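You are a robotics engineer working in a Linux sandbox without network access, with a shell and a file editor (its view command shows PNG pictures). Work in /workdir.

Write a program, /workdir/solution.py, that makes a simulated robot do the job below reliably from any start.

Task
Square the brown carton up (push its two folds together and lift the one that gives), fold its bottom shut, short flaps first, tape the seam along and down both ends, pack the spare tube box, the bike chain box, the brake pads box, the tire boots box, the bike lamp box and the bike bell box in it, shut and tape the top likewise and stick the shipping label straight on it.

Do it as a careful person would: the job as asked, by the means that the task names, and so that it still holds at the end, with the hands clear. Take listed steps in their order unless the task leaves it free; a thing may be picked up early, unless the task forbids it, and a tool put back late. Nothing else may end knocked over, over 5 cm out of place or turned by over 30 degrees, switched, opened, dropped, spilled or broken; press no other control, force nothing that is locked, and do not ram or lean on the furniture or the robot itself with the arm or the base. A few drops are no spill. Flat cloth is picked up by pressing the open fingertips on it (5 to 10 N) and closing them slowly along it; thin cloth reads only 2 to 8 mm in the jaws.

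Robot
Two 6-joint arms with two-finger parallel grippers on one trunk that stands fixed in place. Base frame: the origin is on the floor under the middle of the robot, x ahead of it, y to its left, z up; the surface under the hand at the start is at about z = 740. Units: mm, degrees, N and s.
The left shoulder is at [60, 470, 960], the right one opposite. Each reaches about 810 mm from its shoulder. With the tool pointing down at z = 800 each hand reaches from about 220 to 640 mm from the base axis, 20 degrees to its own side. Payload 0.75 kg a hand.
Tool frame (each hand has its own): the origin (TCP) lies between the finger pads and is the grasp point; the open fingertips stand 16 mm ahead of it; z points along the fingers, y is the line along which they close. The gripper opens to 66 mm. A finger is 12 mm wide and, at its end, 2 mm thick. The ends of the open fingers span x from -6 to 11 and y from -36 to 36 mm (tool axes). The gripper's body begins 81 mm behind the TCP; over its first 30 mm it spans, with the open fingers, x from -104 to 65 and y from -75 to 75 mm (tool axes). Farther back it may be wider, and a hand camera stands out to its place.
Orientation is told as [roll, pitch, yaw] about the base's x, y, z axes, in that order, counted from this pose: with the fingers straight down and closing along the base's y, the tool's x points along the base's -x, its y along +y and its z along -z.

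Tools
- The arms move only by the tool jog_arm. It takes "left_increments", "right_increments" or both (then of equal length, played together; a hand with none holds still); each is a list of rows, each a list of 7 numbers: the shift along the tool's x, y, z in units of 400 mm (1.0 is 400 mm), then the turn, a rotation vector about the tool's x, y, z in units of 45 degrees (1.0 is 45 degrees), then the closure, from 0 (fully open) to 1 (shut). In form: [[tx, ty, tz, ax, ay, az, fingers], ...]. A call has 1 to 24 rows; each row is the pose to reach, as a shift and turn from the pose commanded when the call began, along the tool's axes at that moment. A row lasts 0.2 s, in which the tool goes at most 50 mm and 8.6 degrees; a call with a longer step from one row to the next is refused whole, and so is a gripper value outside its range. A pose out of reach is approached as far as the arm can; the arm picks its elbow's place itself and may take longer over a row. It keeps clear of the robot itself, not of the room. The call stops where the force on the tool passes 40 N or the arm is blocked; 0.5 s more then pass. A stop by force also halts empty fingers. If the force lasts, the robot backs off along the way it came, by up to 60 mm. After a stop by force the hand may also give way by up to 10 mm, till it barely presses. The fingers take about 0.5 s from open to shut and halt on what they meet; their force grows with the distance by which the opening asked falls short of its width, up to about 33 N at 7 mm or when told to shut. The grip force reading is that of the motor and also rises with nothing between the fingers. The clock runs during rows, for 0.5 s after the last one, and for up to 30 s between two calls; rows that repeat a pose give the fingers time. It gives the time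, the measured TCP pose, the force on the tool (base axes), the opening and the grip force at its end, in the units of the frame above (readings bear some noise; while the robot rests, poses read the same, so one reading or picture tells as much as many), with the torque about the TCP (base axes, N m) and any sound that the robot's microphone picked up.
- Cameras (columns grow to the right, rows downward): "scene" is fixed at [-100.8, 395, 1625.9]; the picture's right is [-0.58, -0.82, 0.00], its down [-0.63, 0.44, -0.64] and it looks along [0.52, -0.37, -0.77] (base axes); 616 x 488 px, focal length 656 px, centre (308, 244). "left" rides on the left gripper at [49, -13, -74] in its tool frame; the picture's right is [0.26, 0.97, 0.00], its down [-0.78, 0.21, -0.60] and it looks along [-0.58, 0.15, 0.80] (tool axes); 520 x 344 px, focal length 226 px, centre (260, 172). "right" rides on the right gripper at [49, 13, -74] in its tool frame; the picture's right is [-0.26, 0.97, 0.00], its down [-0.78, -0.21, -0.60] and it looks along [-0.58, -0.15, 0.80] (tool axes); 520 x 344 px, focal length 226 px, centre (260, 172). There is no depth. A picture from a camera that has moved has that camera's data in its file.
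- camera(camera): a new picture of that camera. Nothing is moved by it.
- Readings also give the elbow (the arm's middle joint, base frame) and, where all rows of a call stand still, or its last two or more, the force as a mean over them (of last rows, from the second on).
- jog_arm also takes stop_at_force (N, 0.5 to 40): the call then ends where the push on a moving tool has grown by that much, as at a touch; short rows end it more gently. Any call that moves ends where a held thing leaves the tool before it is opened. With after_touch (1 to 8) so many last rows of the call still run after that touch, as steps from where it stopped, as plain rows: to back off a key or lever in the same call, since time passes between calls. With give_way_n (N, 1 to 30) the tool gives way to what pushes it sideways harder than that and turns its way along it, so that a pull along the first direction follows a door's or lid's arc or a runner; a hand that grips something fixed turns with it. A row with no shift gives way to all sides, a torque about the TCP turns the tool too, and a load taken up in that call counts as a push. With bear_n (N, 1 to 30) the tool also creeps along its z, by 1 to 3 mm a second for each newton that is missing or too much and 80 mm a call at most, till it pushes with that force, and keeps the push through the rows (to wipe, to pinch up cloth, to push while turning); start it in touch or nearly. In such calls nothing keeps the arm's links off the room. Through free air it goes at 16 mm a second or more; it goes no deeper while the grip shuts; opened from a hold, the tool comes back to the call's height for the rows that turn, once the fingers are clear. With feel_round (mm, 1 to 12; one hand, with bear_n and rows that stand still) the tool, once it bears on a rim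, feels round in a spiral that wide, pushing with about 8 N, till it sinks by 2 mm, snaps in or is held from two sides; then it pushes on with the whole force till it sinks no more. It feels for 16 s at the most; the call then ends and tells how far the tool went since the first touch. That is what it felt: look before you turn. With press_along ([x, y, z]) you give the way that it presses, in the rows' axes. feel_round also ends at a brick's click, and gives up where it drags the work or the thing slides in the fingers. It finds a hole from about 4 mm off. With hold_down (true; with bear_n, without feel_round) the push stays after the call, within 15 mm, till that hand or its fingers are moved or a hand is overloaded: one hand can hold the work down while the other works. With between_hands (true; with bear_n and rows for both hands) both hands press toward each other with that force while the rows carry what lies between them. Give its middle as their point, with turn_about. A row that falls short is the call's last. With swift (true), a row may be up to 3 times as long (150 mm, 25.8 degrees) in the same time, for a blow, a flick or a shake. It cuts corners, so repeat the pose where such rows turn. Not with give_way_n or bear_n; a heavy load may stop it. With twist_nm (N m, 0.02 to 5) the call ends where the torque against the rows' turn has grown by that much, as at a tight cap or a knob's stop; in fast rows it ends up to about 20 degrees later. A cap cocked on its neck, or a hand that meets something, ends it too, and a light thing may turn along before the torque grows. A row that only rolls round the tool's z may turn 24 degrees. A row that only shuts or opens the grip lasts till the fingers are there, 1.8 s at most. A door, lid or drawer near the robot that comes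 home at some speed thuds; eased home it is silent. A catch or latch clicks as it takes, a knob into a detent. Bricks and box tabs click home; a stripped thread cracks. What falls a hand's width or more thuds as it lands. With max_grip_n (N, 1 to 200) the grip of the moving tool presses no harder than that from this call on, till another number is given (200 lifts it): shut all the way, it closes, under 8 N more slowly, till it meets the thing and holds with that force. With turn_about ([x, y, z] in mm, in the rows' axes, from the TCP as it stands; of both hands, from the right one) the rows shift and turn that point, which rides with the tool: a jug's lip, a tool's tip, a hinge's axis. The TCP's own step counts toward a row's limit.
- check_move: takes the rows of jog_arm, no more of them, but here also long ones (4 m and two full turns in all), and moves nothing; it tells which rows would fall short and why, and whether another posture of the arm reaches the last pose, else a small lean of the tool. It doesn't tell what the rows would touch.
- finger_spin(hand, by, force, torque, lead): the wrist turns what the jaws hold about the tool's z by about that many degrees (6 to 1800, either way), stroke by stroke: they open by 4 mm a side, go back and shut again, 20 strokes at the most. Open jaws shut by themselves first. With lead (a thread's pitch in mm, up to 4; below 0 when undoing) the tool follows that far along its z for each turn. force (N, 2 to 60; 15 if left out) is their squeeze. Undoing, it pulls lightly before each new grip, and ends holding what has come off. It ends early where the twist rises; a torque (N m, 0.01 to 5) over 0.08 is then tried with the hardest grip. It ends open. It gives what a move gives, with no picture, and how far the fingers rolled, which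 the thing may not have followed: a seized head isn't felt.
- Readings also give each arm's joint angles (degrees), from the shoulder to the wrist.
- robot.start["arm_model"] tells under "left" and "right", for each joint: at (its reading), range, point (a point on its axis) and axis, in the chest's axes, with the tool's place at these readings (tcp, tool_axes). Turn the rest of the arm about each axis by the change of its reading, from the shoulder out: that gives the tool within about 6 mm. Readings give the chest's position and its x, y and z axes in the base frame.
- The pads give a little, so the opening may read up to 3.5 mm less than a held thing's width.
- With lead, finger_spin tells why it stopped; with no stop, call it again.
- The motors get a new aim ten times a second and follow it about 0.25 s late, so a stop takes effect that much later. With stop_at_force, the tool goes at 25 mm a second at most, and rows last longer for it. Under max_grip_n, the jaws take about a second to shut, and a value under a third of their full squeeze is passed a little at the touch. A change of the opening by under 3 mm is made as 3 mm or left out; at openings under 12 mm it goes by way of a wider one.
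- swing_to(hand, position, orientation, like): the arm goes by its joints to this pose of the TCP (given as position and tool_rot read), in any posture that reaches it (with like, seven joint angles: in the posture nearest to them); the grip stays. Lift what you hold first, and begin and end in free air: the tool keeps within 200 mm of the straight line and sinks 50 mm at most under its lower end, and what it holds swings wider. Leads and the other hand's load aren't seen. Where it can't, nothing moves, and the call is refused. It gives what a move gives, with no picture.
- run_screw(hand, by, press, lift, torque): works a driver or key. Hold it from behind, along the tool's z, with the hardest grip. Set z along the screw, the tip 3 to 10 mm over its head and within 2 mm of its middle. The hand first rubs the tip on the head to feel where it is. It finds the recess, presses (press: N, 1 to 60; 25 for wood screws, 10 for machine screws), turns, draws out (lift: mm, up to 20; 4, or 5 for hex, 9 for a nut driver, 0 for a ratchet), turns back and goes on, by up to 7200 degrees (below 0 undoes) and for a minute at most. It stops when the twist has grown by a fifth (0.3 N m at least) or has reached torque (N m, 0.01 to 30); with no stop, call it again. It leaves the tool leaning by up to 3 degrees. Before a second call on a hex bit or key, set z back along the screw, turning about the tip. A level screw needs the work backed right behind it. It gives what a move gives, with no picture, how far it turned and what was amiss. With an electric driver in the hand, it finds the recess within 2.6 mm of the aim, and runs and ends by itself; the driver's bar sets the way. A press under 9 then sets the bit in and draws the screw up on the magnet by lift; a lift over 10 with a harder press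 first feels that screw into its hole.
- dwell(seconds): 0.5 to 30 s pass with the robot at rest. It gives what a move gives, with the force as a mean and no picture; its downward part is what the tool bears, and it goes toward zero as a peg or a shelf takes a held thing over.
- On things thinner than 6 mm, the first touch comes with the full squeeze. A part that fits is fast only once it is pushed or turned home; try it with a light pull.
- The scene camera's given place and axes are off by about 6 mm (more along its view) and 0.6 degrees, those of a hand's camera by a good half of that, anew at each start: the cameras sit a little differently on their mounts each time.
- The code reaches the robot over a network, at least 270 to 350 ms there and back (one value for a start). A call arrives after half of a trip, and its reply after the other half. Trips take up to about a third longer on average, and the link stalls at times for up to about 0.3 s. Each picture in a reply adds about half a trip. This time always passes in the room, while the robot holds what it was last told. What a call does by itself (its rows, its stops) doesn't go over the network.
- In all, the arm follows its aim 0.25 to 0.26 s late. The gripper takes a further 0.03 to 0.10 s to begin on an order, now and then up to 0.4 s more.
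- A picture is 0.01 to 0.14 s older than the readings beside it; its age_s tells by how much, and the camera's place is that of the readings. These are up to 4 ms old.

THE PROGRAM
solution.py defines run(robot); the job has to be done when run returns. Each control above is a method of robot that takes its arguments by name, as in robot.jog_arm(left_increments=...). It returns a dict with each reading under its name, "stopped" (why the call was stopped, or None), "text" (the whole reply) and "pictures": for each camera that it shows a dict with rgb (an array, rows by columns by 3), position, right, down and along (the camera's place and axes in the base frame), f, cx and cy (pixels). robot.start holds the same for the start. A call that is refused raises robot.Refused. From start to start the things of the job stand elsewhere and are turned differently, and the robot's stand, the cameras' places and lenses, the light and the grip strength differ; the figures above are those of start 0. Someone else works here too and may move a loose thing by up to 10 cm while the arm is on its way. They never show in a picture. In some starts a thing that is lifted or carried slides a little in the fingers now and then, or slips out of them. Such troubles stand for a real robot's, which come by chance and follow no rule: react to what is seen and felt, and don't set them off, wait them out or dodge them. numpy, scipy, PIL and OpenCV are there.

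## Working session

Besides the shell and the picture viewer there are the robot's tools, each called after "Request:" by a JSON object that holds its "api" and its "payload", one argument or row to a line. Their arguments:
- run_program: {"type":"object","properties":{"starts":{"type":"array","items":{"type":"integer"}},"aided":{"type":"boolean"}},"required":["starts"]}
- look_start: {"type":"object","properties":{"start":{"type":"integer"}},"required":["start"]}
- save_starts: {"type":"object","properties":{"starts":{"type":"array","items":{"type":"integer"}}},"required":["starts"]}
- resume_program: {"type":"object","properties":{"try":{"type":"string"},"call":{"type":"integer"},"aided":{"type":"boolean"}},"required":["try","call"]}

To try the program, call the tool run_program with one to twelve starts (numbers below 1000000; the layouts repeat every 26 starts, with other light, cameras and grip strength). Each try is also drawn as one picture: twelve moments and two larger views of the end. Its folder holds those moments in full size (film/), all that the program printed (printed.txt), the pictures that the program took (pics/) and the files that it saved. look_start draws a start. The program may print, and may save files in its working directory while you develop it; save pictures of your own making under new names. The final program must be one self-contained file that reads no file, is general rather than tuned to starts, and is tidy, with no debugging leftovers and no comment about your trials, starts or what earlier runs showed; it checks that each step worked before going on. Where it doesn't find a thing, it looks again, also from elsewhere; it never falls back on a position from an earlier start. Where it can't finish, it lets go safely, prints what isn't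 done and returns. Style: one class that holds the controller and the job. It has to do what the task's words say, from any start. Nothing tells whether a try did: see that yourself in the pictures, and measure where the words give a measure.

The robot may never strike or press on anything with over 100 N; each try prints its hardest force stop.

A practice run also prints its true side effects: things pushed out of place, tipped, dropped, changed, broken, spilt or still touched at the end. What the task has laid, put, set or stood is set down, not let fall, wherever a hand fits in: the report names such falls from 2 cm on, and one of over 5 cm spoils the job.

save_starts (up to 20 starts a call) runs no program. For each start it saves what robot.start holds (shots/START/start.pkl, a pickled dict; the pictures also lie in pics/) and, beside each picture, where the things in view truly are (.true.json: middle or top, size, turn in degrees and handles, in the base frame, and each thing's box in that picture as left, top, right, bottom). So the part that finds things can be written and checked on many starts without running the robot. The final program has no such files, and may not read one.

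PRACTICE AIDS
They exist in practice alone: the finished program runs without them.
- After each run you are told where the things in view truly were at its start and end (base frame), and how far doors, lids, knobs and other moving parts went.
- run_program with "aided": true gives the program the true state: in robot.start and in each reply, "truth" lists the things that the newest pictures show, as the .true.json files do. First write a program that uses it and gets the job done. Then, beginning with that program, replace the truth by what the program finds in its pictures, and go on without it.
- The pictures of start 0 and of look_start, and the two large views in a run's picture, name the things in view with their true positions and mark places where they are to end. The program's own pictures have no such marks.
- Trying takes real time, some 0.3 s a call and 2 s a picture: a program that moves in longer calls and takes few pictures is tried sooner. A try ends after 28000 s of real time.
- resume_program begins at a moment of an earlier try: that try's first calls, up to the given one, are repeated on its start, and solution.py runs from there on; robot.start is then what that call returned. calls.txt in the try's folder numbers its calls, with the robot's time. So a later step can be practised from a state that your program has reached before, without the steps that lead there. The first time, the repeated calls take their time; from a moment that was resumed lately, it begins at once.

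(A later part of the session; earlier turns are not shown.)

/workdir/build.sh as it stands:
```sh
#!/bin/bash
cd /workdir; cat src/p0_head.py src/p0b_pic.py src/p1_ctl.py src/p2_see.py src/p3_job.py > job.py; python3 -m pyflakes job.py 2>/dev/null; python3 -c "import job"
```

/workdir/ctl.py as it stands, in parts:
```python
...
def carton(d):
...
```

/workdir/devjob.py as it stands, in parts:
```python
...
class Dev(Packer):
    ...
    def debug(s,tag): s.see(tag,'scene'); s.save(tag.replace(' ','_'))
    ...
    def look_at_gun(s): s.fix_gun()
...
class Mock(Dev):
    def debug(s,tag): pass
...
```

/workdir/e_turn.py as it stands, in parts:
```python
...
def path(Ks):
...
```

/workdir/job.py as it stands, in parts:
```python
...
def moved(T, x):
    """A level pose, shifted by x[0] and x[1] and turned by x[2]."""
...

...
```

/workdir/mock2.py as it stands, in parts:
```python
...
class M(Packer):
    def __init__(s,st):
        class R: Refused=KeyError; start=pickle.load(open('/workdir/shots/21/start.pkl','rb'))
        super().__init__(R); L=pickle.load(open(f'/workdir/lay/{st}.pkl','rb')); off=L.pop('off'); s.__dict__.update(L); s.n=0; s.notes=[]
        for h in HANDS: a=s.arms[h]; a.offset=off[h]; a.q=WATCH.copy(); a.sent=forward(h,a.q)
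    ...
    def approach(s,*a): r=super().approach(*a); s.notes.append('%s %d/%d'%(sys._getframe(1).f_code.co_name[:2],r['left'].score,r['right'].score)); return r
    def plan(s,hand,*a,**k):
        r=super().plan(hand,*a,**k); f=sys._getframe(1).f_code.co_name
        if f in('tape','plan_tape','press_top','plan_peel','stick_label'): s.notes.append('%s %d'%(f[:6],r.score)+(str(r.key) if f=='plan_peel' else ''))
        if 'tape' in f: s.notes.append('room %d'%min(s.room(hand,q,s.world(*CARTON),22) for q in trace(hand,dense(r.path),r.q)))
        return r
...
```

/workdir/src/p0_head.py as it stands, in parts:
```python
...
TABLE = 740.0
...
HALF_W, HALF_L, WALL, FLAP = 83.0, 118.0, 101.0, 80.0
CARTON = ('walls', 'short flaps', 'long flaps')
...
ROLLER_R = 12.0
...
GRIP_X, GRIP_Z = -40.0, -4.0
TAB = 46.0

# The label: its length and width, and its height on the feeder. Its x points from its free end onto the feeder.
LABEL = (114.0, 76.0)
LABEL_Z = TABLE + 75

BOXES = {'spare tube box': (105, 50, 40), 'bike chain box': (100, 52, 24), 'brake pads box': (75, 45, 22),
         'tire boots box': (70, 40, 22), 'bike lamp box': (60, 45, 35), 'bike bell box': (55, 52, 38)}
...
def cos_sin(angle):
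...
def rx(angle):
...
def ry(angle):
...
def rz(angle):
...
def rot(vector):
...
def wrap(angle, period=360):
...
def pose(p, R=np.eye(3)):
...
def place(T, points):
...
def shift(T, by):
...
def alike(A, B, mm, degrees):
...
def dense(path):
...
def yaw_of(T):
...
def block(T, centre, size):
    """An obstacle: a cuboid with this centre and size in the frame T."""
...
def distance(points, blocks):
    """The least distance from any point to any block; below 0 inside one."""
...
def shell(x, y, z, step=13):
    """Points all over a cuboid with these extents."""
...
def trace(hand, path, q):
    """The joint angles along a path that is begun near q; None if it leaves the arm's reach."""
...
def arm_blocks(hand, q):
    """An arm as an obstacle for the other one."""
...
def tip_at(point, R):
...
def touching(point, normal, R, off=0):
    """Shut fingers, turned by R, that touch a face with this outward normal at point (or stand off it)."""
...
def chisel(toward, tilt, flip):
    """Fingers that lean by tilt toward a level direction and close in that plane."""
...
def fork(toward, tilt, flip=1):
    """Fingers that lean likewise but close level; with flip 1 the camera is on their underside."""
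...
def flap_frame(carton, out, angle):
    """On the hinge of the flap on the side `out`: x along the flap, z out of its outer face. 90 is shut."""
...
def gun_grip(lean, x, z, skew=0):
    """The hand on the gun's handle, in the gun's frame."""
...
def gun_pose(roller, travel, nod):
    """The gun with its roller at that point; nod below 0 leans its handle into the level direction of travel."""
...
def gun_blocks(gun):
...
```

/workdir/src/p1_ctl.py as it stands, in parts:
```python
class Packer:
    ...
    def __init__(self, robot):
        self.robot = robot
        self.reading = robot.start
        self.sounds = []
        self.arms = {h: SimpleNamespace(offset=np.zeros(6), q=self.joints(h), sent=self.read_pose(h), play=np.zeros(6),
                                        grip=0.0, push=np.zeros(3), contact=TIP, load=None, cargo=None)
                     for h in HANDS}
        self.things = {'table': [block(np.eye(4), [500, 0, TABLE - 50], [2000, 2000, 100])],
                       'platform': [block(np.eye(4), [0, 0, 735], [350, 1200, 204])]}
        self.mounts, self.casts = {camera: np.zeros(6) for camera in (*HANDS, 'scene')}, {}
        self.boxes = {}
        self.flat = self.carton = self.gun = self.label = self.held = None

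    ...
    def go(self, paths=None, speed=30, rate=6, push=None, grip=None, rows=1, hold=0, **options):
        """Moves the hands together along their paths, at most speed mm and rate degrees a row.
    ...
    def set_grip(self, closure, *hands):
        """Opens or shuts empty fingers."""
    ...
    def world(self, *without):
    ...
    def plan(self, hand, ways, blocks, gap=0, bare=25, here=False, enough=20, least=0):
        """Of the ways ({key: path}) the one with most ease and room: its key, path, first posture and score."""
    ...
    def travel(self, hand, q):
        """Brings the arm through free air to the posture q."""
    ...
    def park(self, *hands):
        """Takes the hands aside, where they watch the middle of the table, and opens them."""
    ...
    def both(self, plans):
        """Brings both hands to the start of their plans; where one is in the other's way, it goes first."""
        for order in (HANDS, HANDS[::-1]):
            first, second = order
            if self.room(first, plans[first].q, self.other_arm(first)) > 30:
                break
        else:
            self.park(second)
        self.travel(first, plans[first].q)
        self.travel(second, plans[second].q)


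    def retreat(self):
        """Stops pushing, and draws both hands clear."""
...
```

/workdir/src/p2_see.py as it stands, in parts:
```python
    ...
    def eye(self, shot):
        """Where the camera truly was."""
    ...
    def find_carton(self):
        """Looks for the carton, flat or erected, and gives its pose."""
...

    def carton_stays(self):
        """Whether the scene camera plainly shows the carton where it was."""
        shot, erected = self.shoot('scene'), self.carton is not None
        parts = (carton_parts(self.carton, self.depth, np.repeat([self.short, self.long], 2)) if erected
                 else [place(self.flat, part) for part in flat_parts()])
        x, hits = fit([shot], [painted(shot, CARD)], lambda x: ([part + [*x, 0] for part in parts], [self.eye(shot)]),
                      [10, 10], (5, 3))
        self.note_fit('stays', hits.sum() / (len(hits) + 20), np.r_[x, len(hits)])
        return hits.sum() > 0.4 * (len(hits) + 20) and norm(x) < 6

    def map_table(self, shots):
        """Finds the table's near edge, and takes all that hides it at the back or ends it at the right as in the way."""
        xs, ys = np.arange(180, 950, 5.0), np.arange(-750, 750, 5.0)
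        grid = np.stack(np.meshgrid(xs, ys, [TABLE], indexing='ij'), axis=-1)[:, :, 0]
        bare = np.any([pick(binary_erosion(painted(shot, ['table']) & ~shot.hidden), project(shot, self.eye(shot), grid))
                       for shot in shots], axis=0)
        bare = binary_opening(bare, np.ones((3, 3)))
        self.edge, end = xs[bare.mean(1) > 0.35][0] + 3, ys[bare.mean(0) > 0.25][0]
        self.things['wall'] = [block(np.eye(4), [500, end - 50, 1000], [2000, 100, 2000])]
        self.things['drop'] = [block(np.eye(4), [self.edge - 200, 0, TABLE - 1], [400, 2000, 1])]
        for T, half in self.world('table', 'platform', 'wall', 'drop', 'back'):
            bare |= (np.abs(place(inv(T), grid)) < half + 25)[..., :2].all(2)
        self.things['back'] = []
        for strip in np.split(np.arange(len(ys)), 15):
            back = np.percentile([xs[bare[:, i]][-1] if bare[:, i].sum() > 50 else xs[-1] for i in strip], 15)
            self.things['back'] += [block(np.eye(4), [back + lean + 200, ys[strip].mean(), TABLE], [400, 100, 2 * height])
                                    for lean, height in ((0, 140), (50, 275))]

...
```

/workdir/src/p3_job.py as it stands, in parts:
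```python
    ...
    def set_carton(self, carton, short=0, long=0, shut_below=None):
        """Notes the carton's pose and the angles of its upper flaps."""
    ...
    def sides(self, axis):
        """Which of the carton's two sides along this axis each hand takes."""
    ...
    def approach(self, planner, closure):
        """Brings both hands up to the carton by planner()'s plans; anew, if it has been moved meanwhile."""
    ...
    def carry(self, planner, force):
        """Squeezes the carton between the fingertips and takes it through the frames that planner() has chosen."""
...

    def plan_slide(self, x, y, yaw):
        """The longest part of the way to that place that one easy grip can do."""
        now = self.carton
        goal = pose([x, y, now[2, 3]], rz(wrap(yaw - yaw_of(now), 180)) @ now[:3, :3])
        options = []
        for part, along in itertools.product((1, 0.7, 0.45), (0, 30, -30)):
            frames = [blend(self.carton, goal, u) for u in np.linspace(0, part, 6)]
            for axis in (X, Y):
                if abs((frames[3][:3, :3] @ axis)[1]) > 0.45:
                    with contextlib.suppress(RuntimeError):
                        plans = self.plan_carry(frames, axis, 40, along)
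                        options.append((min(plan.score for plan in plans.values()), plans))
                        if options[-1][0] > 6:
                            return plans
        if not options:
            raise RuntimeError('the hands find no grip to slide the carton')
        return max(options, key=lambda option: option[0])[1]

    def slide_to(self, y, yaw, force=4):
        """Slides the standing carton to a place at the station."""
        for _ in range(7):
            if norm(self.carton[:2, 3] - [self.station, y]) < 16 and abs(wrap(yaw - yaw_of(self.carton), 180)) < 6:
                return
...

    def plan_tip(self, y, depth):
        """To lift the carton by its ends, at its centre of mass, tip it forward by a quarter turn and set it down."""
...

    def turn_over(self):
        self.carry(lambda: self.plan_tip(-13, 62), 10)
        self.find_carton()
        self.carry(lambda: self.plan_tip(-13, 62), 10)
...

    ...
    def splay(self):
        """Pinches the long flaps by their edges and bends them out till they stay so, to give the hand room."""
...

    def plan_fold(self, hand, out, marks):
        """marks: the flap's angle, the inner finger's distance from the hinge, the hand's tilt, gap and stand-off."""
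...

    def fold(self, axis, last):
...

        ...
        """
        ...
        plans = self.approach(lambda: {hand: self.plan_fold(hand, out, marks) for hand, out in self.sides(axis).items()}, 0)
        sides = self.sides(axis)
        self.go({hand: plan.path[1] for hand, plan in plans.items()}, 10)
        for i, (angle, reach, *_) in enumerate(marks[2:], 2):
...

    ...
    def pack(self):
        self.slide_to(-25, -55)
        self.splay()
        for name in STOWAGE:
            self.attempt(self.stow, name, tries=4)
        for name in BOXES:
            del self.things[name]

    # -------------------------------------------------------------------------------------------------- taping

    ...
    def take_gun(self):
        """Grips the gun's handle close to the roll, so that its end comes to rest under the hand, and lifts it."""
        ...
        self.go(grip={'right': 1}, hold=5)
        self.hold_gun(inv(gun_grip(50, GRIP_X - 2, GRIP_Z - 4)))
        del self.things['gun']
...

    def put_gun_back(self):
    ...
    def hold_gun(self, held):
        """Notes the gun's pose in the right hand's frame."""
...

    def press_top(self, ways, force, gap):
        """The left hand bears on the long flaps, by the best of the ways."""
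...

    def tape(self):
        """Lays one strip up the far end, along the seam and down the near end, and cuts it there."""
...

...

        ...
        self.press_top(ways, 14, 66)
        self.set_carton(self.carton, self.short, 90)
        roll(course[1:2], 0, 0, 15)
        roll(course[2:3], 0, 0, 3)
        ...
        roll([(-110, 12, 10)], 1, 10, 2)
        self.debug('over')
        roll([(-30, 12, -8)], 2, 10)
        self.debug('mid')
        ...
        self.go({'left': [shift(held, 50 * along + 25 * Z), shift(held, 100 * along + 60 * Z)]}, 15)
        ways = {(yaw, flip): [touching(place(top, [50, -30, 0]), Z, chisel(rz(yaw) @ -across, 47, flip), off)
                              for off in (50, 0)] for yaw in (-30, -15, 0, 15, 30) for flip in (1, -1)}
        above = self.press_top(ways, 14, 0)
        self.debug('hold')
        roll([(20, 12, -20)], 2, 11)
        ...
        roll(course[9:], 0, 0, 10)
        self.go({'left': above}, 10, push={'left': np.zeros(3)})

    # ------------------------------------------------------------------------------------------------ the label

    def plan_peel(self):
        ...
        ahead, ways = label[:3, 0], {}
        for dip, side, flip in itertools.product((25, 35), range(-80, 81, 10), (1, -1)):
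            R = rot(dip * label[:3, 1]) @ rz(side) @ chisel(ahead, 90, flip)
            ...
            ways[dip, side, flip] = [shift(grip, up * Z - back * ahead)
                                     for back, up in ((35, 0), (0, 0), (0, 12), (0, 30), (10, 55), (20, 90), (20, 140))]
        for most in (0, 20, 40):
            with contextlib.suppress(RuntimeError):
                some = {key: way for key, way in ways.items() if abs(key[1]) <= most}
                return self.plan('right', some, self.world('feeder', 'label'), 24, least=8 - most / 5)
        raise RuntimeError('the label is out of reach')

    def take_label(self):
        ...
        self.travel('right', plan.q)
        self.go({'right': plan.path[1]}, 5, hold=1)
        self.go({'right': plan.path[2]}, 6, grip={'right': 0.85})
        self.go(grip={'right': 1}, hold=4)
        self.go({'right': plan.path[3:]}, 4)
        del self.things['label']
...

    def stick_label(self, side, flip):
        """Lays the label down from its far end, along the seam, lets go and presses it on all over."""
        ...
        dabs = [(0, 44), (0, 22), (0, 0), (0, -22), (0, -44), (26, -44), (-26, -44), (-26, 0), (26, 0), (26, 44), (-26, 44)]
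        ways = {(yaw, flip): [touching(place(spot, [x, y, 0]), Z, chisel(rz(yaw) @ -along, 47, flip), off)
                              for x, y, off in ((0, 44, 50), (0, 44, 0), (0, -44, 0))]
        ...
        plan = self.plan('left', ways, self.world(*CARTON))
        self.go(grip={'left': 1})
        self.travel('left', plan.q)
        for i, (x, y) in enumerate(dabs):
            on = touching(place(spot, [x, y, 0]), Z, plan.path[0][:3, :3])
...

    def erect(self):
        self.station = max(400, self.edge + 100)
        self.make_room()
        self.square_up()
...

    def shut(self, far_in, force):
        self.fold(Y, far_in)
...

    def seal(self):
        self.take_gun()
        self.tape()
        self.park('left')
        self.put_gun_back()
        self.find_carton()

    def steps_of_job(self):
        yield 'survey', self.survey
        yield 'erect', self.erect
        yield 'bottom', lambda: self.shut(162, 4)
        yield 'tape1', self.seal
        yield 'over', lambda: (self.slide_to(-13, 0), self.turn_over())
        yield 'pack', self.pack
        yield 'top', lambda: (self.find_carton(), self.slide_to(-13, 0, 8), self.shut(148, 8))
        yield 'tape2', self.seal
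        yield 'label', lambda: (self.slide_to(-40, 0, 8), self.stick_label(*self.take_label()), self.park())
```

```bash
cd /workdir && python3 - <<'E'
import re
p='src/p3_job.py'; s=open(p).read()
a=s.index('    def plan_slide(self, x, y, yaw):'); b=s.index('        options = []\n        for part, along')
s=s[:a]+'''    def plan_slide(self, goal):
        """The longest part of the way to the goal that one easy grip can do."""
        goal = moved(goal, [0, 0, 180 * (goal[:3, 0] @ self.carton[:3, 0] < 0)])
'''+s[b:]
a=s.index('    def slide_to(self'); b=s.index('    def plan_tip(self')
s=s[:a]+'''    def fitness(self, carton, planner):
        """How well the carton would stand there: clear of other things and of the edge, and with easy plans."""
        was = self.carton
        self.set_carton(carton, self.short, self.long)
        try:
            footing = min(T[0, 3] for T, _ in self.things['walls']) - self.edge + 15
            hull = np.vstack([place(T, shell(*np.c_[-half, half], 25)) for name in CARTON for T, half in self.things[name]])
            score = min(footing, distance(hull, self.world(*CARTON, 'table', 'drop')))
            return min(score, *(plan.score for plan in planner().values())) if score > 0 else score
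        except RuntimeError:
            return -20
        finally:
            self.set_carton(was, self.short, self.long)

    def slide_for(self, planner, ys, yaws):
        """Slides the standing carton to a place that suits planner()'s plans; the first y and yaw are preferred."""
        goal, best = self.carton, self.fitness(self.carton, planner) + 3
        for i, j, k in sorted(np.ndindex(len(ys), len(yaws), 3), key=sum):
            if best > 14:
                break
            x = max(400, self.edge + max(np.abs(cos_sin(yaws[j])) * [100, 125])) + (0, -20, 25)[k]
            spot = pose([x, ys[i], self.carton[2, 3]], rz(yaws[j]))
            goal, best = max((goal, best), (spot, self.fitness(spot, planner)), key=lambda option: option[1])
        for _ in range(7):
            if alike(self.carton, goal, 5, 2) or self.fitness(self.carton, planner) > min(8, best - 3):
                return
            self.carry(lambda: self.plan_slide(goal), 8 if self.packed else 4)
            self.find_carton()
        raise RuntimeError('the carton does not slide to its place')

'''+s[b:]
s=s.replace('''    def turn_over(self):
        self.carry(lambda''','''    def turn_over(self):
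        self.slide_for(lambda: self.plan_tip(-13, 62), (-13, -35, 10), (0,))
        self.carry(lambda''')
# folding
a=s.index('    def plan_fold(self'); b=s.index('        sides = self.sides(axis)\n        self.go({hand: plan.path[1] for hand, plan in plans.items()}, 10)')
s=s[:a]+'''    def fold_marks(self, axis):
        """Stage by stage: the flap's angle, the inner finger's distance from the hinge, the hand's tilt, gap and stand-off."""
        short = axis is Y
        first, last = min(self.short if short else self.long, 30), (148 if self.packed else 162) if short else 90
        marks = [(angle, 70 + min(angle, 0) / 5, np.interp(angle, [-50, 0, 45], [82, 68, 44]), 64, off)
                 for angle, off in ((first, 45), (first, 4), *((a, 0) for a in (-30, -10, 10, 20, 32, 45) if a > first))]
        for angle in (*range(45, last - 4, 15), last):
            reach = np.interp(angle, [60, 120], [68, 38])
            marks.append((angle, reach, np.interp(angle, [45, 90, 130, 160], [43, 30, 12, -8]) if short else 45, 0, 0))
        return marks

    def plan_fold(self, axis):
        plans = {}
        for hand, out in self.sides(axis).items():
            inward, ways = -self.carton[:3, :3] @ out, {}
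            for side, flip in itertools.product((-32, -24, -16, -8, 0, 8, 16, 24, 32), (1, -1)):
                ways[side, flip] = []
                for angle, reach, tilt, gap, off in self.fold_marks(axis):
                    flap, R = flap_frame(self.carton, out, angle), chisel(inward, tilt, flip) @ ry(side)
                    T = touching(place(flap, [reach, 0, 1.5]), flap[:3, 2], R, off)
                    ways[side, flip].append(T @ pose([0, -flip * gap / 2, 0]))
            plans[hand] = self.plan(hand, ways, self.world('walls', 'short flaps', *(['long flaps'] if out[0] else [])))
        return plans

    def fold(self, axis):
        """Folds a pair of flaps in and holds them; the short ones go far in, so that they stay under the long ones.

        While the creases are stiff the hands are open: their lower fingers keep the carton between them.
        """
        short, planner = axis is Y, functools.partial(self.plan_fold, axis)
        self.slide_for(planner, *(((-25, 0, -50), (0, -15, 15)) if short else ((-105, -80, -50, -20), (50, 56, 62, 45))))
        plans, marks = self.approach(planner, 0), self.fold_marks(axis)
        shut = [gap for *_, gap, _ in marks].index(0)
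'''+s[b:]
s=s.replace('''        self.slide_to(-25, -55)
        self.splay()''','''        self.slide_for(self.plan_splay, (-25, -50, 0), (-55, -48, -62))
        self.splay()''')
s=s.replace('''        for name in BOXES:
            del self.things[name]
''','''        for name in BOXES:
            del self.things[name]
        self.packed = True
''')
a=s.index('    def press_top(self'); b=s.index("        self.set_carton(self.carton, self.short, 90)\n        roll(course[1:2]")
s=s[:a]+'''    def seam(self):
        """The frame on the shut carton whose y runs along the seam to the left."""
        return shift(moved(self.carton, [0, 0, 180 * (self.carton[1, 1] < 0)]), 1.5 * Z)

    def on_seam(self, y, z, nod):
        """The right hand with the gun's roller at that place along and over the seam."""
        top = self.seam()
        return gun_pose(place(top, [0, y, z]), top[:3, 1], nod) @ inv(HELD if self.held is None else self.held)

    def plan_tape(self):
        """The gun's course, and how the left hand holds the long flaps down ahead of it and beside it."""
        top, blocks = self.seam(), self.world(*CARTON)
        ahead = {tilt: [tip_at(place(top, [0, y, z]), fork(-top[:3, 1], tilt)) for y, z in ((150, 70), (90, 80), (90, 3))]
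                 for tilt in (25, 35, 45)}
        beside = {(yaw, flip): [touching(place(top, [50, -30, 0]), Z, chisel(rz(yaw) @ -top[:3, 0], 47, flip), off)
                                for off in (50, 0)] for yaw in (-30, -15, 0, 15, 30) for flip in (1, -1)}
        plans = {'gun': self.plan('right', {0: [self.on_seam(*mark) for mark in COURSE]}, self.world(*CARTON, 'gun'), least=-4)}
        for name, ways, gap, mark in (('ahead', ahead, 66, COURSE[0]), ('beside', beside, 0, (-30, 12, -8))):
            hand = self.on_seam(*mark)
            other = arm_blocks('right', trace('right', [hand], plans['gun'].q)[0]) + gun_blocks(hand @ HELD)
            plans[name] = self.plan('left', ways, blocks + other, gap)
        return plans

    def press_top(self, plan, closure):
        """The left hand bears on the long flaps."""
        self.set_grip(closure, 'left')
        self.travel('left', plan.q)
        self.go({'left': plan.path[1:]}, 8)
        self.go(push={'left': -14 * Z}, rows=3)

    def tape(self):
        """Lays one strip up the far end, along the seam and down the near end, and cuts it there."""
        top, plans = self.seam(), self.plan_tape()
        along, end, far, near, course = top[:3, 1], END, FAR, NEAR, COURSE

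        def roll(marks, forward, down, speed=5):
            self.go({'right': [self.on_seam(*mark) for mark in marks]}, speed, 3, push={'right': forward * along - down * Z})

        self.park('left')
        self.travel('right', plans['gun'].q)
        self.look_at_gun()
        self.press_top(plans['ahead'], 0)
'''+s[b:]
a=s.index("        ways = {(yaw, flip): [touching(place(top, [50, -30, 0]), Z, chisel(rz(yaw) @ -across"); b=s.index("        self.debug('hold')")
s=s[:a]+"        self.press_top(plans['beside'], 1)\n"+s[b:]
s=s.replace("self.go({'left': above}, 10, push","self.go({'left': plans['beside'].path[0]}, 10, push")
s=s.replace("self.hold_gun(inv(gun_grip(50, GRIP_X - 2, GRIP_Z - 4)))","self.hold_gun(HELD)")
# names of the course
a=s.index('    def tape(self):'); b=s.index('    # ------------------------------------------------------------------------------------------------ the label')
t=s[a:b].replace("along, end, far, near, course = top[:3, 1], END, FAR, NEAR, COURSE","along = top[:3, 1]")
head,body=t.split('"""\n',1)
for w in ('end','far','near','course'): body=re.sub(r"(?<!['\w])%s\b"%w,w.upper(),body)
s=s[:a]+head+'"""\n'+body+s[b:]
# label
s=s.replace('''itertools.product((25, 35), range(-80, 81, 10), (1, -1))''','''itertools.product((25, 35, 40), range(-60, 61, 10), (1, -1))''')
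s=s.replace('''for back, up in ((35, 0), (0, 0), (0, 12), (0, 30), (10, 55), (20, 90), (20, 140))]''','''for back, up in ((16, 45), (16, 0), (0, 0), (0, 12), (0, 30), (10, 55), (20, 90), (20, 140))]''')
s=s.replace('''        for most in (0, 20, 40):
            with contextlib.suppress(RuntimeError):
                some = {key: way for key, way in ways.items() if abs(key[1]) <= most}
                return self.plan('right', some, self.world('feeder', 'label'), 24, least=8 - most / 5)''','''        for dip, side, least in ((35, 0, 8), (35, 20, 8), (35, 40, 6), (40, 60, 4), (40, 60, 0)):
            with contextlib.suppress(RuntimeError):
                some = {key: way for key, way in ways.items() if key[0] <= dip and abs(key[1]) <= side}
                return self.plan('right', some, self.world('feeder', 'label'), 24, least=least)''')
s=s.replace('''        self.go({'right': plan.path[1]}, 5, hold=1)
        self.go({'right': plan.path[2]}, 6, grip={'right': 0.85})
        self.go(grip={'right': 1}, hold=4)
        self.go({'right': plan.path[3:]}, 4)''','''        self.go({'right': plan.path[1:3]}, 5, hold=1)
        self.go({'right': plan.path[3]}, 6, grip={'right': 0.85})
        self.go(grip={'right': 1}, hold=4)
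        self.go({'right': plan.path[4:]}, 4)''')
a=s.index('    def stick_label(self'); b=s.index("        self.debug('over')\n        self.go({'right': arc[0]}, 5)")
s=s[:a]+'''    def plan_stick(self, side, flip):
        """The right hand's arc that lays the label down from its far end, and the left hand's way of pressing it."""
        spot = self.seam() @ pose([LABEL_X, 0, 0])
        along, blocks = spot[:3, 1], self.world(*CARTON)
        R = rot(-30 * spot[:3, 0]) @ rz(side) @ chisel(along, 90, flip)
        arc = [tip_at(place(spot, [0, LABEL[0] / 2, 0] + 101 * rx(-angle) @ -Y), R) for angle in (40, 30, 20, 12, 5)]
        ways = {(yaw, flip): [touching(place(spot, [0, y, 0]), Z, chisel(rz(yaw) @ -along, 47, flip), off)
                              for y, off in ((44, 50), (44, 0), (-44, 0))]
                for yaw in (-30, -15, 0, 15, 30) for flip in (1, -1)}
        return {'left': self.plan('left', ways, blocks), 'right': self.plan('right', {0: [shift(arc[0], 45 * Z), *arc]}, blocks)}

    def stick_label(self, side, flip):
        """Lays the label down along the seam, lets go and presses it on all over."""
        plans, spot = self.plan_stick(side, flip), self.seam() @ pose([LABEL_X, 0, 0])
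        along, arc = spot[:3, 1], plans['right'].path[1:]
        self.travel('right', plans['right'].q)
'''+s[b:]
a=s.index("        ways = {(yaw, flip): [touching(place(spot, [x, y, 0]), Z, chisel(rz(yaw) @ -along, 47, flip), off)"); b=s.index("        self.go(grip={'left': 1})\n        self.travel('left', plan.q)\n        for i, (x, y) in enumerate(dabs)")
s=s[:a]+"        plan = plans['left']\n"+s[b:]
a=s.index('    def shut(self')
s=s[:a]+'''    def seal(self):
        self.slide_for(self.plan_tape, (-120, -100, -150), (45, 50, 40, 35))
        self.take_gun()
        self.tape()
        self.park('left')
        self.put_gun_back()
        self.find_carton()

    def put_label_on(self):
        self.slide_for(functools.partial(self.plan_stick, *self.plan_peel().key[1:]), (-40, -80, 0), (0, 20, -20, 40))
        self.stick_label(*self.take_label())
        self.park()

    def steps_of_job(self):
        yield 'survey', self.survey
        yield 'room', self.make_room
        yield 'square', self.square_up
        yield 'tip', lambda: (self.carry(lambda: self.plan_tip(-36, WALL / 2), 10), self.find_carton())
        yield 'short1', lambda: self.fold(Y)
        yield 'long1', lambda: self.fold(X)
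        yield 'tape1', self.seal
        yield 'over', self.turn_over
        yield 'pack', self.pack
        yield 'short2', lambda: (self.find_carton(), self.fold(Y))
        yield 'long2', lambda: self.fold(X)
        yield 'tape2', self.seal
        yield 'label', self.put_label_on
'''
a=s.index('    def erect(self'); b=s.index('    def seal(self')
s=s[:a]+s[b:]
open(p,'w').write(s)

p='src/p0_head.py'; s=open(p).read()
s=s.replace('''TAB = 46.0
''','''TAB = 46.0
# Its course: the roller's place along and over the seam and the gun's nod, from the far end to the near one.
END, FAR, NEAR = HALF_L + ROLLER_R, 36, -60
COURSE = [(-END - 45, 60, 5), (-END - 20, -24, FAR), (-END, -24, FAR), (-END, 0, FAR - 6), (-HALF_L, 12, 15), (-20, 12, -20),
          (HALF_L - 15, 12, -45), (END, -40, NEAR), (END, -40, -25), (END + 30, -30, -25), (END + 30, 60, -25)]
''').replace("LABEL_Z = TABLE + 75\n","LABEL_Z = TABLE + 75\nLABEL_X = -33.0\n")
s=s.rstrip('\n')+'''


HELD = inv(gun_grip(50, GRIP_X - 2, GRIP_Z - 4))


'''
open(p,'w').write(s)
p='src/p1_ctl.py'; s=open(p).read()
s=s.replace("        self.boxes = {}\n","        self.boxes, self.packed = {}, False\n").replace("plans[second].q)\n\n\n","plans[second].q)\n\n")
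open(p,'w').write(s+'\n' if not s.endswith('\n') else s)
p='src/p2_see.py'; s=open(p).read()
s=s.replace("        self.things['wall'] = [block(np.eye(4), [500, end - 50","        self.station = max(400, self.edge + 100)\n        self.things['wall'] = [block(np.eye(4), [500, end - 50")
open(p,'w').write(s)
E
./build.sh; python3 - <<'E'
p='/workdir/mock2.py'; s=open(p).read()
a=s.index("    def plan(s,hand"); b=s.index("    def carton_stays")
s=s[:a]+'''    def slide_for(s,planner,*a):
        super().slide_for(planner,*a); s.notes.append('@%d,%d,%d=%d'%(*s.carton[:2,3],wrap(yaw_of(s.carton),180),s.fitness(s.carton,planner)))
    def take_label(s): r=super().take_label(); s.notes.append(str(r)); return r
'''+s[b:]
open(p,'w').write(s)
E
(python3 mock2.py 3 5 7 8 > v/m1.txt 2>&1 & python3 mock2.py 9 12 20 21 > v/m2.txt 2>&1; wait); cat v/m1.txt v/m2.txt
```

```text
Traceback (most recent call last):
  File "/workdir/mock2.py", line 28, in <module>
    for name,step in s.steps_of_job(): s.notes.append('|'+name); step()
                                                                 ~~~~^^
  File "/workdir/job.py", line 1258, in make_room
    if not self.plan_drag()['left'].needed:
           ~~~~~~~~~~~~~~^^
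  File "/workdir/job.py", line 1243, in plan_drag
    goal = max((pose([self.station + x, y, TABLE], rz(yaw)) for x in range(-15, 46, 15) for y in range(-20, 81, 8)
  File "/workdir/job.py", line 1243, in <genexpr>
    goal = max((pose([self.station + x, y, TABLE], rz(yaw)) for x in range(-15, 46, 15) for y in range(-20, 81, 8)
                      ^^^^^^^^^^^^
AttributeError: 'M' object has no attribute 'station'
Traceback (most recent call last):
  File "/workdir/mock2.py", line 28, in <module>
    for name,step in s.steps_of_job(): s.notes.append('|'+name); step()
                                                                 ~~~~^^
  File "/workdir/job.py", line 1258, in make_room
    if not self.plan_drag()['left'].needed:
           ~~~~~~~~~~~~~~^^
  File "/workdir/job.py", line 1243, in plan_drag
    goal = max((pose([self.station + x, y, TABLE], rz(yaw)) for x in range(-15, 46, 15) for y in range(-20, 81, 8)
  File "/workdir/job.py", line 1243, in <genexpr>
    goal = max((pose([self.station + x, y, TABLE], rz(yaw)) for x in range(-15, 46, 15) for y in range(-20, 81, 8)
                      ^^^^^^^^^^^^
AttributeError: 'M' object has no attribute 'station'
```

```bash
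cd /workdir && sed -i 's/s.n=0; s.notes=\[\]/s.n=0; s.notes=[]; s.station=max(400,s.edge+100)/' mock2.py; (python3 mock2.py 3 5 7 8 > v/m1.txt 2>&1 & python3 mock2.py 9 12 20 21 > v/m2.txt 2>&1; wait); cat v/m1.txt v/m2.txt | tail -20
```

```text
3 74s 754 calls |room ma 20/19 |square sq 19/19 |tip ca 10/12 |short1 ca 19/20 @403,0,0=10 fo 10/10 |long1 ca 19/19 @418,-105,50=19 fo 19/19 |tape1 ca 19/19 @398,-100,50=1 |over ca 18/19 @448,-35,0=9 ca 9/9 ca 9/10 |pack ca 10/17 @425,-25,-54=14 sp 14/19 NEAR 13/19 11/9 15/9 20/7 19/20 19/17 20/20 |short2 ca 9/17 @423,-25,0=19 fo 19/19 |long2 ca 19/19 ca 19/7 @432,-97,56=12 fo 12/19 |tape2 ca 19/19 @418,-100,50=10 |label @418,-100,50=18 (0, 1)
5 80s 742 calls |room ma 19/20 |square sq 19/19 |tip ca 9/12 |short1 ca 19/20 @380,0,0=10 fo 10/10 |long1 ca 19/19 @400,-105,50=19 fo 19/19 |tape1 ca 19/19 @380,-100,50=19 |over ca 19/19 @425,-35,0=11 ca 12/11 ca 7/8 |pack ca 19/18 ca 19/19 @400,0,-55=15 sp 15/19 19/15 11/9 16/8 19/20 19/20 11/16 |short2 ca 14/11 @400,-17,-16=19 fo 19/19 |long2 ca 7/8 @400,-105,56=18 fo 18/19 |tape2 @400,-105,56=12 |label @400,-105,56=15 (0, -1)
7 18s 190 calls |room ma 19/15 |square sq 19/19 |tip ca 10/9 |short1 ca 19/19 @448,0,0=4 fo 4/4 |long1 ca 19/17 @463,-105,50=19 fo 19/19 |tape1 ca 19/19 @473,-150,40=-1 FAIL the left arm finds no free way in ['seal', 'tape', 'plan_tape', 'plan']
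8 82s 726 calls |room ma 19/19 |square sq 19/19 |tip ca 11/9 |short1 ca 19/20 @380,0,0=10 fo 10/10 |long1 ca 19/19 @400,-105,50=19 fo 19/19 |tape1 ca 19/19 @380,-100,50=19 |over ca 19/19 @400,-13,0=11 ca 11/11 ca 7/8 |pack ca 19/18 ca 19/19 @380,0,-55=14 sp 14/16 19/15 6/9 19/8 19/20 19/20 20/20 |short2 ca 10/7 @394,-17,-16=18 fo 19/18 |long2 ca 7/19 @380,-80,50=16 fo 16/19 |tape2 @380,-80,50=19 |label @380,-80,50=19 (-40, -1)
9 76s 708 calls |room ma 19/19 |square sq 19/19 |tip ca 7/11 |short1 ca 19/20 @380,0,0=10 fo 10/10 |long1 ca 19/19 @400,-105,50=19 fo 19/19 |tape1 ca 19/19 @380,-100,50=19 |over ca 19/19 @425,-13,0=13 ca 13/14 ca 7/10 |pack ca 9/16 @425,-25,-54=14 sp 14/16 19/17 18/17 19/7 19/20 19/17 19/20 |short2 ca 9/16 @400,-25,0=19 fo 19/19 |long2 ca 19/10 @400,-105,56=15 fo 18/15 |tape2 @400,-105,56=12 |label @400,-105,56=14 (0, 1)
12 71s 734 calls |room |square sq 19/19 |tip ca 13/16 |short1 ca 19/20 @398,0,0=10 fo 10/10 |long1 ca 19/19 @413,-105,50=19 fo 19/19 |tape1 ca 19/19 @393,-100,50=1 |over ca 18/19 @443,-13,0=12 ca 12/12 ca 9/11 |pack ca 10/10 @420,-25,-55=14 sp 14/19 13/17 19/9 NEAR 15/7 2/7 19/20 19/19 19/20 |short2 ca 10/10 @418,-25,0=19 fo 19/19 |long2 ca 19/19 ca 19/8 @427,-97,56=13 fo 13/19 |tape2 ca 19/19 @413,-100,50=11 |label @413,-100,50=18 (0, -1)
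20 72s 705 calls |room ma 19/19 |square sq 19/19 |tip ca 11/9 |short1 ca 19/20 @380,0,0=10 fo 10/10 |long1 ca 19/19 @400,-105,50=19 fo 19/19 |tape1 ca 19/19 @380,-100,50=19 |over ca 19/19 @425,10,0=12 ca 12/12 ca 7/10 |pack ca 7/16 @425,-25,-54=14 sp 14/19 19/17 8/9 19/7 19/20 19/17 19/20 |short2 ca 9/16 @400,-25,0=19 fo 19/19 |long2 ca 19/12 @400,-105,56=18 fo 18/19 |tape2 @400,-105,56=11 |label @400,-105,56=15 (0, 1)
21 70s 706 calls |room ma 20/20 |square sq 19/19 |tip ca 12/10 |short1 ca 19/20 @380,0,0=10 fo 10/10 |long1 ca 19/19 @400,-105,50=19 fo 19/19 |tape1 ca 19/19 @380,-100,50=18 |over ca 19/19 @425,-13,0=13 ca 13/14 ca 7/8 |pack ca 9/16 @425,-25,-54=14 sp 14/19 19/17 9/9 19/7 19/20 19/17 18/20 |short2 ca 8/11 @400,-25,0=19 fo 19/19 |long2 ca 17/19 @380,-80,50=16 fo 16/19 |tape2 @380,-80,50=19 |label @380,-80,50=19 (0, 1)
```

```bash
cd /workdir && python3 - <<'E'
p='src/p3_job.py'; s=open(p).read()
a=s.index("        beside = {(yaw, flip)"); b=s.index("    def press_top")
s=s[:a]+'''        beside = {(y, yaw, flip): [touching(place(top, [52, y, 0]), Z, chisel(rz(yaw) @ -top[:3, 0], 47, flip), off)
                                   for off in (50, 0)] for y in (-30, 0, 30) for yaw in range(0, 61, 15) for flip in (1, -1)}
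        plans = {'gun': self.plan('right', {0: [self.on_seam(*mark) for mark in COURSE]}, self.world(*CARTON, 'gun'), least=-4)}
        for name, ways, gap, marks in (('ahead', ahead, 66, COURSE[:1]), ('beside', beside, 0, COURSE[5:8])):
            hands = dense([self.on_seam(*mark) for mark in marks])[::2]
            other = [b for T, q in zip(hands, trace('right', hands, plans['gun'].q))
                     for b in arm_blocks('right', q) + gun_blocks(T @ HELD)]
            plans[name] = self.plan('left', ways, blocks + other, gap)
        return plans

'''+s[b:]
s=s.replace('''        goal, best = self.carton, self.fitness(self.carton, planner) + 3
''','''        goal, best = self.carton, self.fitness(self.carton, planner) + 6
''')
open(p,'w').write(s)
E
./build.sh; cat > t18.py <<'E'
from mock2 import *
np.set_printoptions(precision=0,suppress=True)
for st,P in ((21,[(400,-90,53),(400,-120,45),(400,-105,50)]),(7,[(450,-150,40),(455,-130,45),(448,-120,40),(456,-100,45),(436,-100,45)]),(3,[(420,-100,50),(405,-120,45)])):
  s=M(st); del s.things['flat']
  for x,y,yaw in P:
   for z in (921,):
    s.set_carton(pose([x,y,z],rz(yaw)),100,52,z<900)
    try: p=s.plan_tape(); print(st,x,y,yaw,z,{k:(v.key,round(v.score)) for k,v in p.items()},s.fitness(s.carton,dict))
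    except RuntimeError as e: print(st,x,y,yaw,e)
s=M(7); del s.things['flat']
for x,y,yaw in ((448,0,0),(468,-25,0),(448,0,15),(448,0,25),(448,10,-15),(448,25,-25)):
    s.set_carton(pose([x,y,921],rz(yaw)),0,0,False)
    try:
        p=s.plan_fold(Y); print(x,y,yaw,{k:(v.key,round(v.score)) for k,v in p.items()})
        if yaw==0: print(trace('left',dense(p['left'].path),p['left'].q).astype(int)[::2])
    except RuntimeError as e: print(x,y,yaw,e)
E
sed -i 's/return min(score, \*(plan.score for plan in planner().values())) if score > 0 else score/return min([score] + [plan.score for plan in planner().values()]) if score > 0 else score/' src/p3_job.py; ./build.sh; python3 t18.py
```

```text
21 400 -90 53 921 {'gun': (0, 6), 'ahead': (25, 19), 'beside': ((30, 30, -1), 20)} 53.86540314741231
21 400 -120 45 921 {'gun': (0, 20), 'ahead': (25, 19), 'beside': ((30, 30, -1), 19)} 35.93770910658226
21 400 -105 50 921 {'gun': (0, 20), 'ahead': (25, 19), 'beside': ((30, 30, -1), 20)} 41.684007724488424
7 450 -150 40 the left arm finds no free way
7 455 -130 45 the right arm finds no free way
7 448 -120 40 921 {'gun': (0, 6), 'ahead': (35, 20), 'beside': ((30, 45, -1), 18)} 20.11524347151817
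7 456 -100 45 the right arm finds no free way
7 436 -100 45 921 {'gun': (0, 15), 'ahead': (35, 20), 'beside': ((30, 30, -1), 19)} 0.6220599917672303
3 420 -100 50 921 {'gun': (0, 5), 'ahead': (25, 19), 'beside': ((30, 30, -1), 20)} 22.75582237663906
3 405 -120 45 921 {'gun': (0, 20), 'ahead': (35, 19), 'beside': ((30, 30, -1), 19)} 14.62205999176723
448 0 0 {'left': ((0, -1), 4), 'right': ((0, 1), 4)}
[[ 13  21 105  79  66 -32]
 [ 19  22 102  81  62 -29]
 [ 24  21  96  68  55 -14]
 [ 30  23  87  47  53   5]
 [ 35  27  77  37  56  19]
 [ 37  30  75  27  58  25]
 [ 39  34  68  13  66  35]
 [ 44  43  53   0  83  44]]
468 -25 0 {'left': ((-16, -1), 0), 'right': ((0, 1), 4)}
[[ 19  16 113  96  48 -41]
 [ 25  19 109  99  44 -40]
 [ 30  18 102  79  34 -20]
 [ 36  20  93  44  32  11]
 [ 40  24  82  27  36  29]
 [ 42  28  79  14  40  38]
 [ 45  32  73   0  51  47]
 [ 49  41  58 -13  70  52]]
448 0 15 {'left': ((16, -1), 10), 'right': ((0, 1), 4)}
448 0 25 {'left': ((16, -1), 10), 'right': ((0, 1), 4)}
448 10 -15 {'left': ((0, -1), 4), 'right': ((16, 1), 10)}
448 25 -25 {'left': ((0, -1), 4), 'right': ((16, 1), 10)}
```

```bash
cd /workdir && python3 - <<'E'
p='src/p3_job.py'; s=open(p).read()
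s=s.replace('''        ahead = {tilt: [tip_at(place(top, [0, y, z]), fork(-top[:3, 1], tilt)) for y, z in ((150, 70), (90, 80), (90, 3))]
                 for tilt in (25, 35, 45)}''','''        ahead = {(tilt, y): [tip_at(place(top, [0, y + back, z]), fork(-top[:3, 1], tilt))
                             for back, z in ((60, 70), (0, 80), (0, 3))] for tilt, y in ((25, 90), (35, 90), (45, 90), (48, 98))}''')
s=s.replace("(-120, -100, -150), (45, 50, 40, 35))","(-120, -135, -105, -150), (45, 40, 50, 35))")
open(p,'w').write(s)
E
./build.sh; python3 t18.py | head -10; cat rep.py; ls runs/068_start21/*.pkl runs/056_start21/shot*; 
```

```text
21 400 -90 53 921 {'gun': (0, 6), 'ahead': ((25, 90), 19), 'beside': ((30, 30, -1), 20)} 53.86540314741231
21 400 -120 45 921 {'gun': (0, 20), 'ahead': ((25, 90), 19), 'beside': ((30, 30, -1), 19)} 35.93770910658226
21 400 -105 50 921 {'gun': (0, 20), 'ahead': ((25, 90), 19), 'beside': ((30, 30, -1), 20)} 41.684007724488424
7 450 -150 40 the left arm finds no free way
7 455 -130 45 the right arm finds no free way
7 448 -120 40 921 {'gun': (0, 6), 'ahead': ((35, 90), 20), 'beside': ((30, 45, -1), 18)} 20.11524347151817
7 456 -100 45 the right arm finds no free way
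7 436 -100 45 921 {'gun': (0, 15), 'ahead': ((35, 90), 20), 'beside': ((30, 30, -1), 19)} 0.6220599917672303
3 420 -100 50 921 {'gun': (0, 5), 'ahead': ((25, 90), 19), 'beside': ((30, 30, -1), 20)} 22.75582237663906
3 405 -120 45 921 {'gun': (0, 20), 'ahead': ((35, 90), 19), 'beside': ((30, 30, -1), 19)} 14.62205999176723
# offline replay of pickled shots
import glob,time,sys
from devjob import *
class Rep(Packer):
    def __init__(s,st=21):
        class R: Refused=KeyError; start=pickle.load(open('/workdir/shots/%d/start.pkl'%(st%26),'rb'))
        Packer.__init__(s,R); s.truth={}
    def call(s,name,**k): return {'pictures':{k['camera']:s.pic}}
    fits=[]
    def note_fit(s,a,share,x): s.fits.append((a,round(float(share),2)))
    def load(s,f):
        S=pickle.load(open(f,'rb')); s.pic=S['pic']; s.reading=S['r']
        for t in S['truth'] or []: s.truth[t['name']]=t
        sh=s.shoot(S['cam']); sh.tag=S['tag']; sh.file=f; sh.truth={t['name']:t for t in S['truth'] or []}; return sh
COL={'table':(0,90,0),'card':(60,110,160),'orange':(0,140,255),'red':(0,0,255),'yellow':(0,255,255),'green':(0,255,0),'blue':(255,0,0),'purple':(255,0,160),'white':(255,255,255)}
def classes(sh):
    im=np.full(sh.rgb.shape,70,'u1')
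    for p in COL: im[painted(sh,[p])]=COL[p]
    im[sh.hidden]=im[sh.hidden]//2+np.uint8([60,0,60]); return im
def drawn(s,sh,parts,k=2):
    im=sh.rgb[:,:,::-1].astype('u1'); im[sh.hidden]=im[sh.hidden]//2+np.uint8([50,0,50]); im=cv2.resize(im,None,fx=k,fy=k,interpolation=cv2.INTER_CUBIC); eye=s.eye(sh)
    for P in parts:
        w,n=outline(sh,eye,P)
        for u in project(sh,eye,w@np.vstack(P)): cv2.circle(im,tuple(np.int32(((u+.5)*k-.5)*16)),16,(255,255,0),-1,cv2.LINE_AA,4)
    return im
def mont(ims,cols,w=480,out='/workdir/v/a.png'):
    ims=[cv2.resize(i,(w,int(w*i.shape[0]/i.shape[1])),interpolation=cv2.INTER_AREA) for i in ims]; H=max(i.shape[0] for i in ims)
    ims=[cv2.copyMakeBorder(i,0,H-i.shape[0],0,0,0) for i in ims]
    while len(ims)%cols: ims.append(np.zeros_like(ims[0]))
    cv2.imwrite(out,np.vstack([np.hstack(ims[i:i+cols]) for i in range(0,len(ims),cols)]))
def survey(st,run='071'):
    s=Rep(st); C=pickle.load(open(f'/workdir/runs/{run}_start{st}/cal.pkl','rb')); s.mounts=C['mounts']; s.casts=C['casts']; s.flat=C['flat']
    for h in HANDS: s.arms[h].offset=C['off'][h]
    shots=[s.load(f) for f in sorted(glob.glob(f'/workdir/runs/{run}_start{st}/shot_*.pkl'))]
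    return s,[h for h in shots if h.tag!='park' or h.camera=='scene']
runs/056_start21/shot_127_scene.pkl
runs/056_start21/shot_138_scene.pkl
runs/056_start21/shot_142_scene.pkl
runs/056_start21/shot_145_scene.pkl
runs/056_start21/shot_154_scene.pkl
runs/056_start21/shot_158_scene.pkl
runs/056_start21/shot_165_scene.pkl
runs/056_start21/shot_168_scene.pkl
runs/056_start21/shot_177_scene.pkl
runs/056_start21/shot_197_scene.pkl
runs/056_start21/shot_201_right.pkl
runs/056_start21/shot_207_left.pkl
runs/068_start21/back.pkl
runs/068_start21/shot_518_scene.pkl
runs/068_start21/shot_533_scene.pkl
runs/068_start21/shot_589_scene.pkl
runs/068_start21/shot_593_left.pkl
runs/068_start21/shot_599_right.pkl
runs/068_start21/shot_602_right.pkl
runs/068_start21/shot_605_right.pkl
runs/068_start21/shot_609_right.pkl
```

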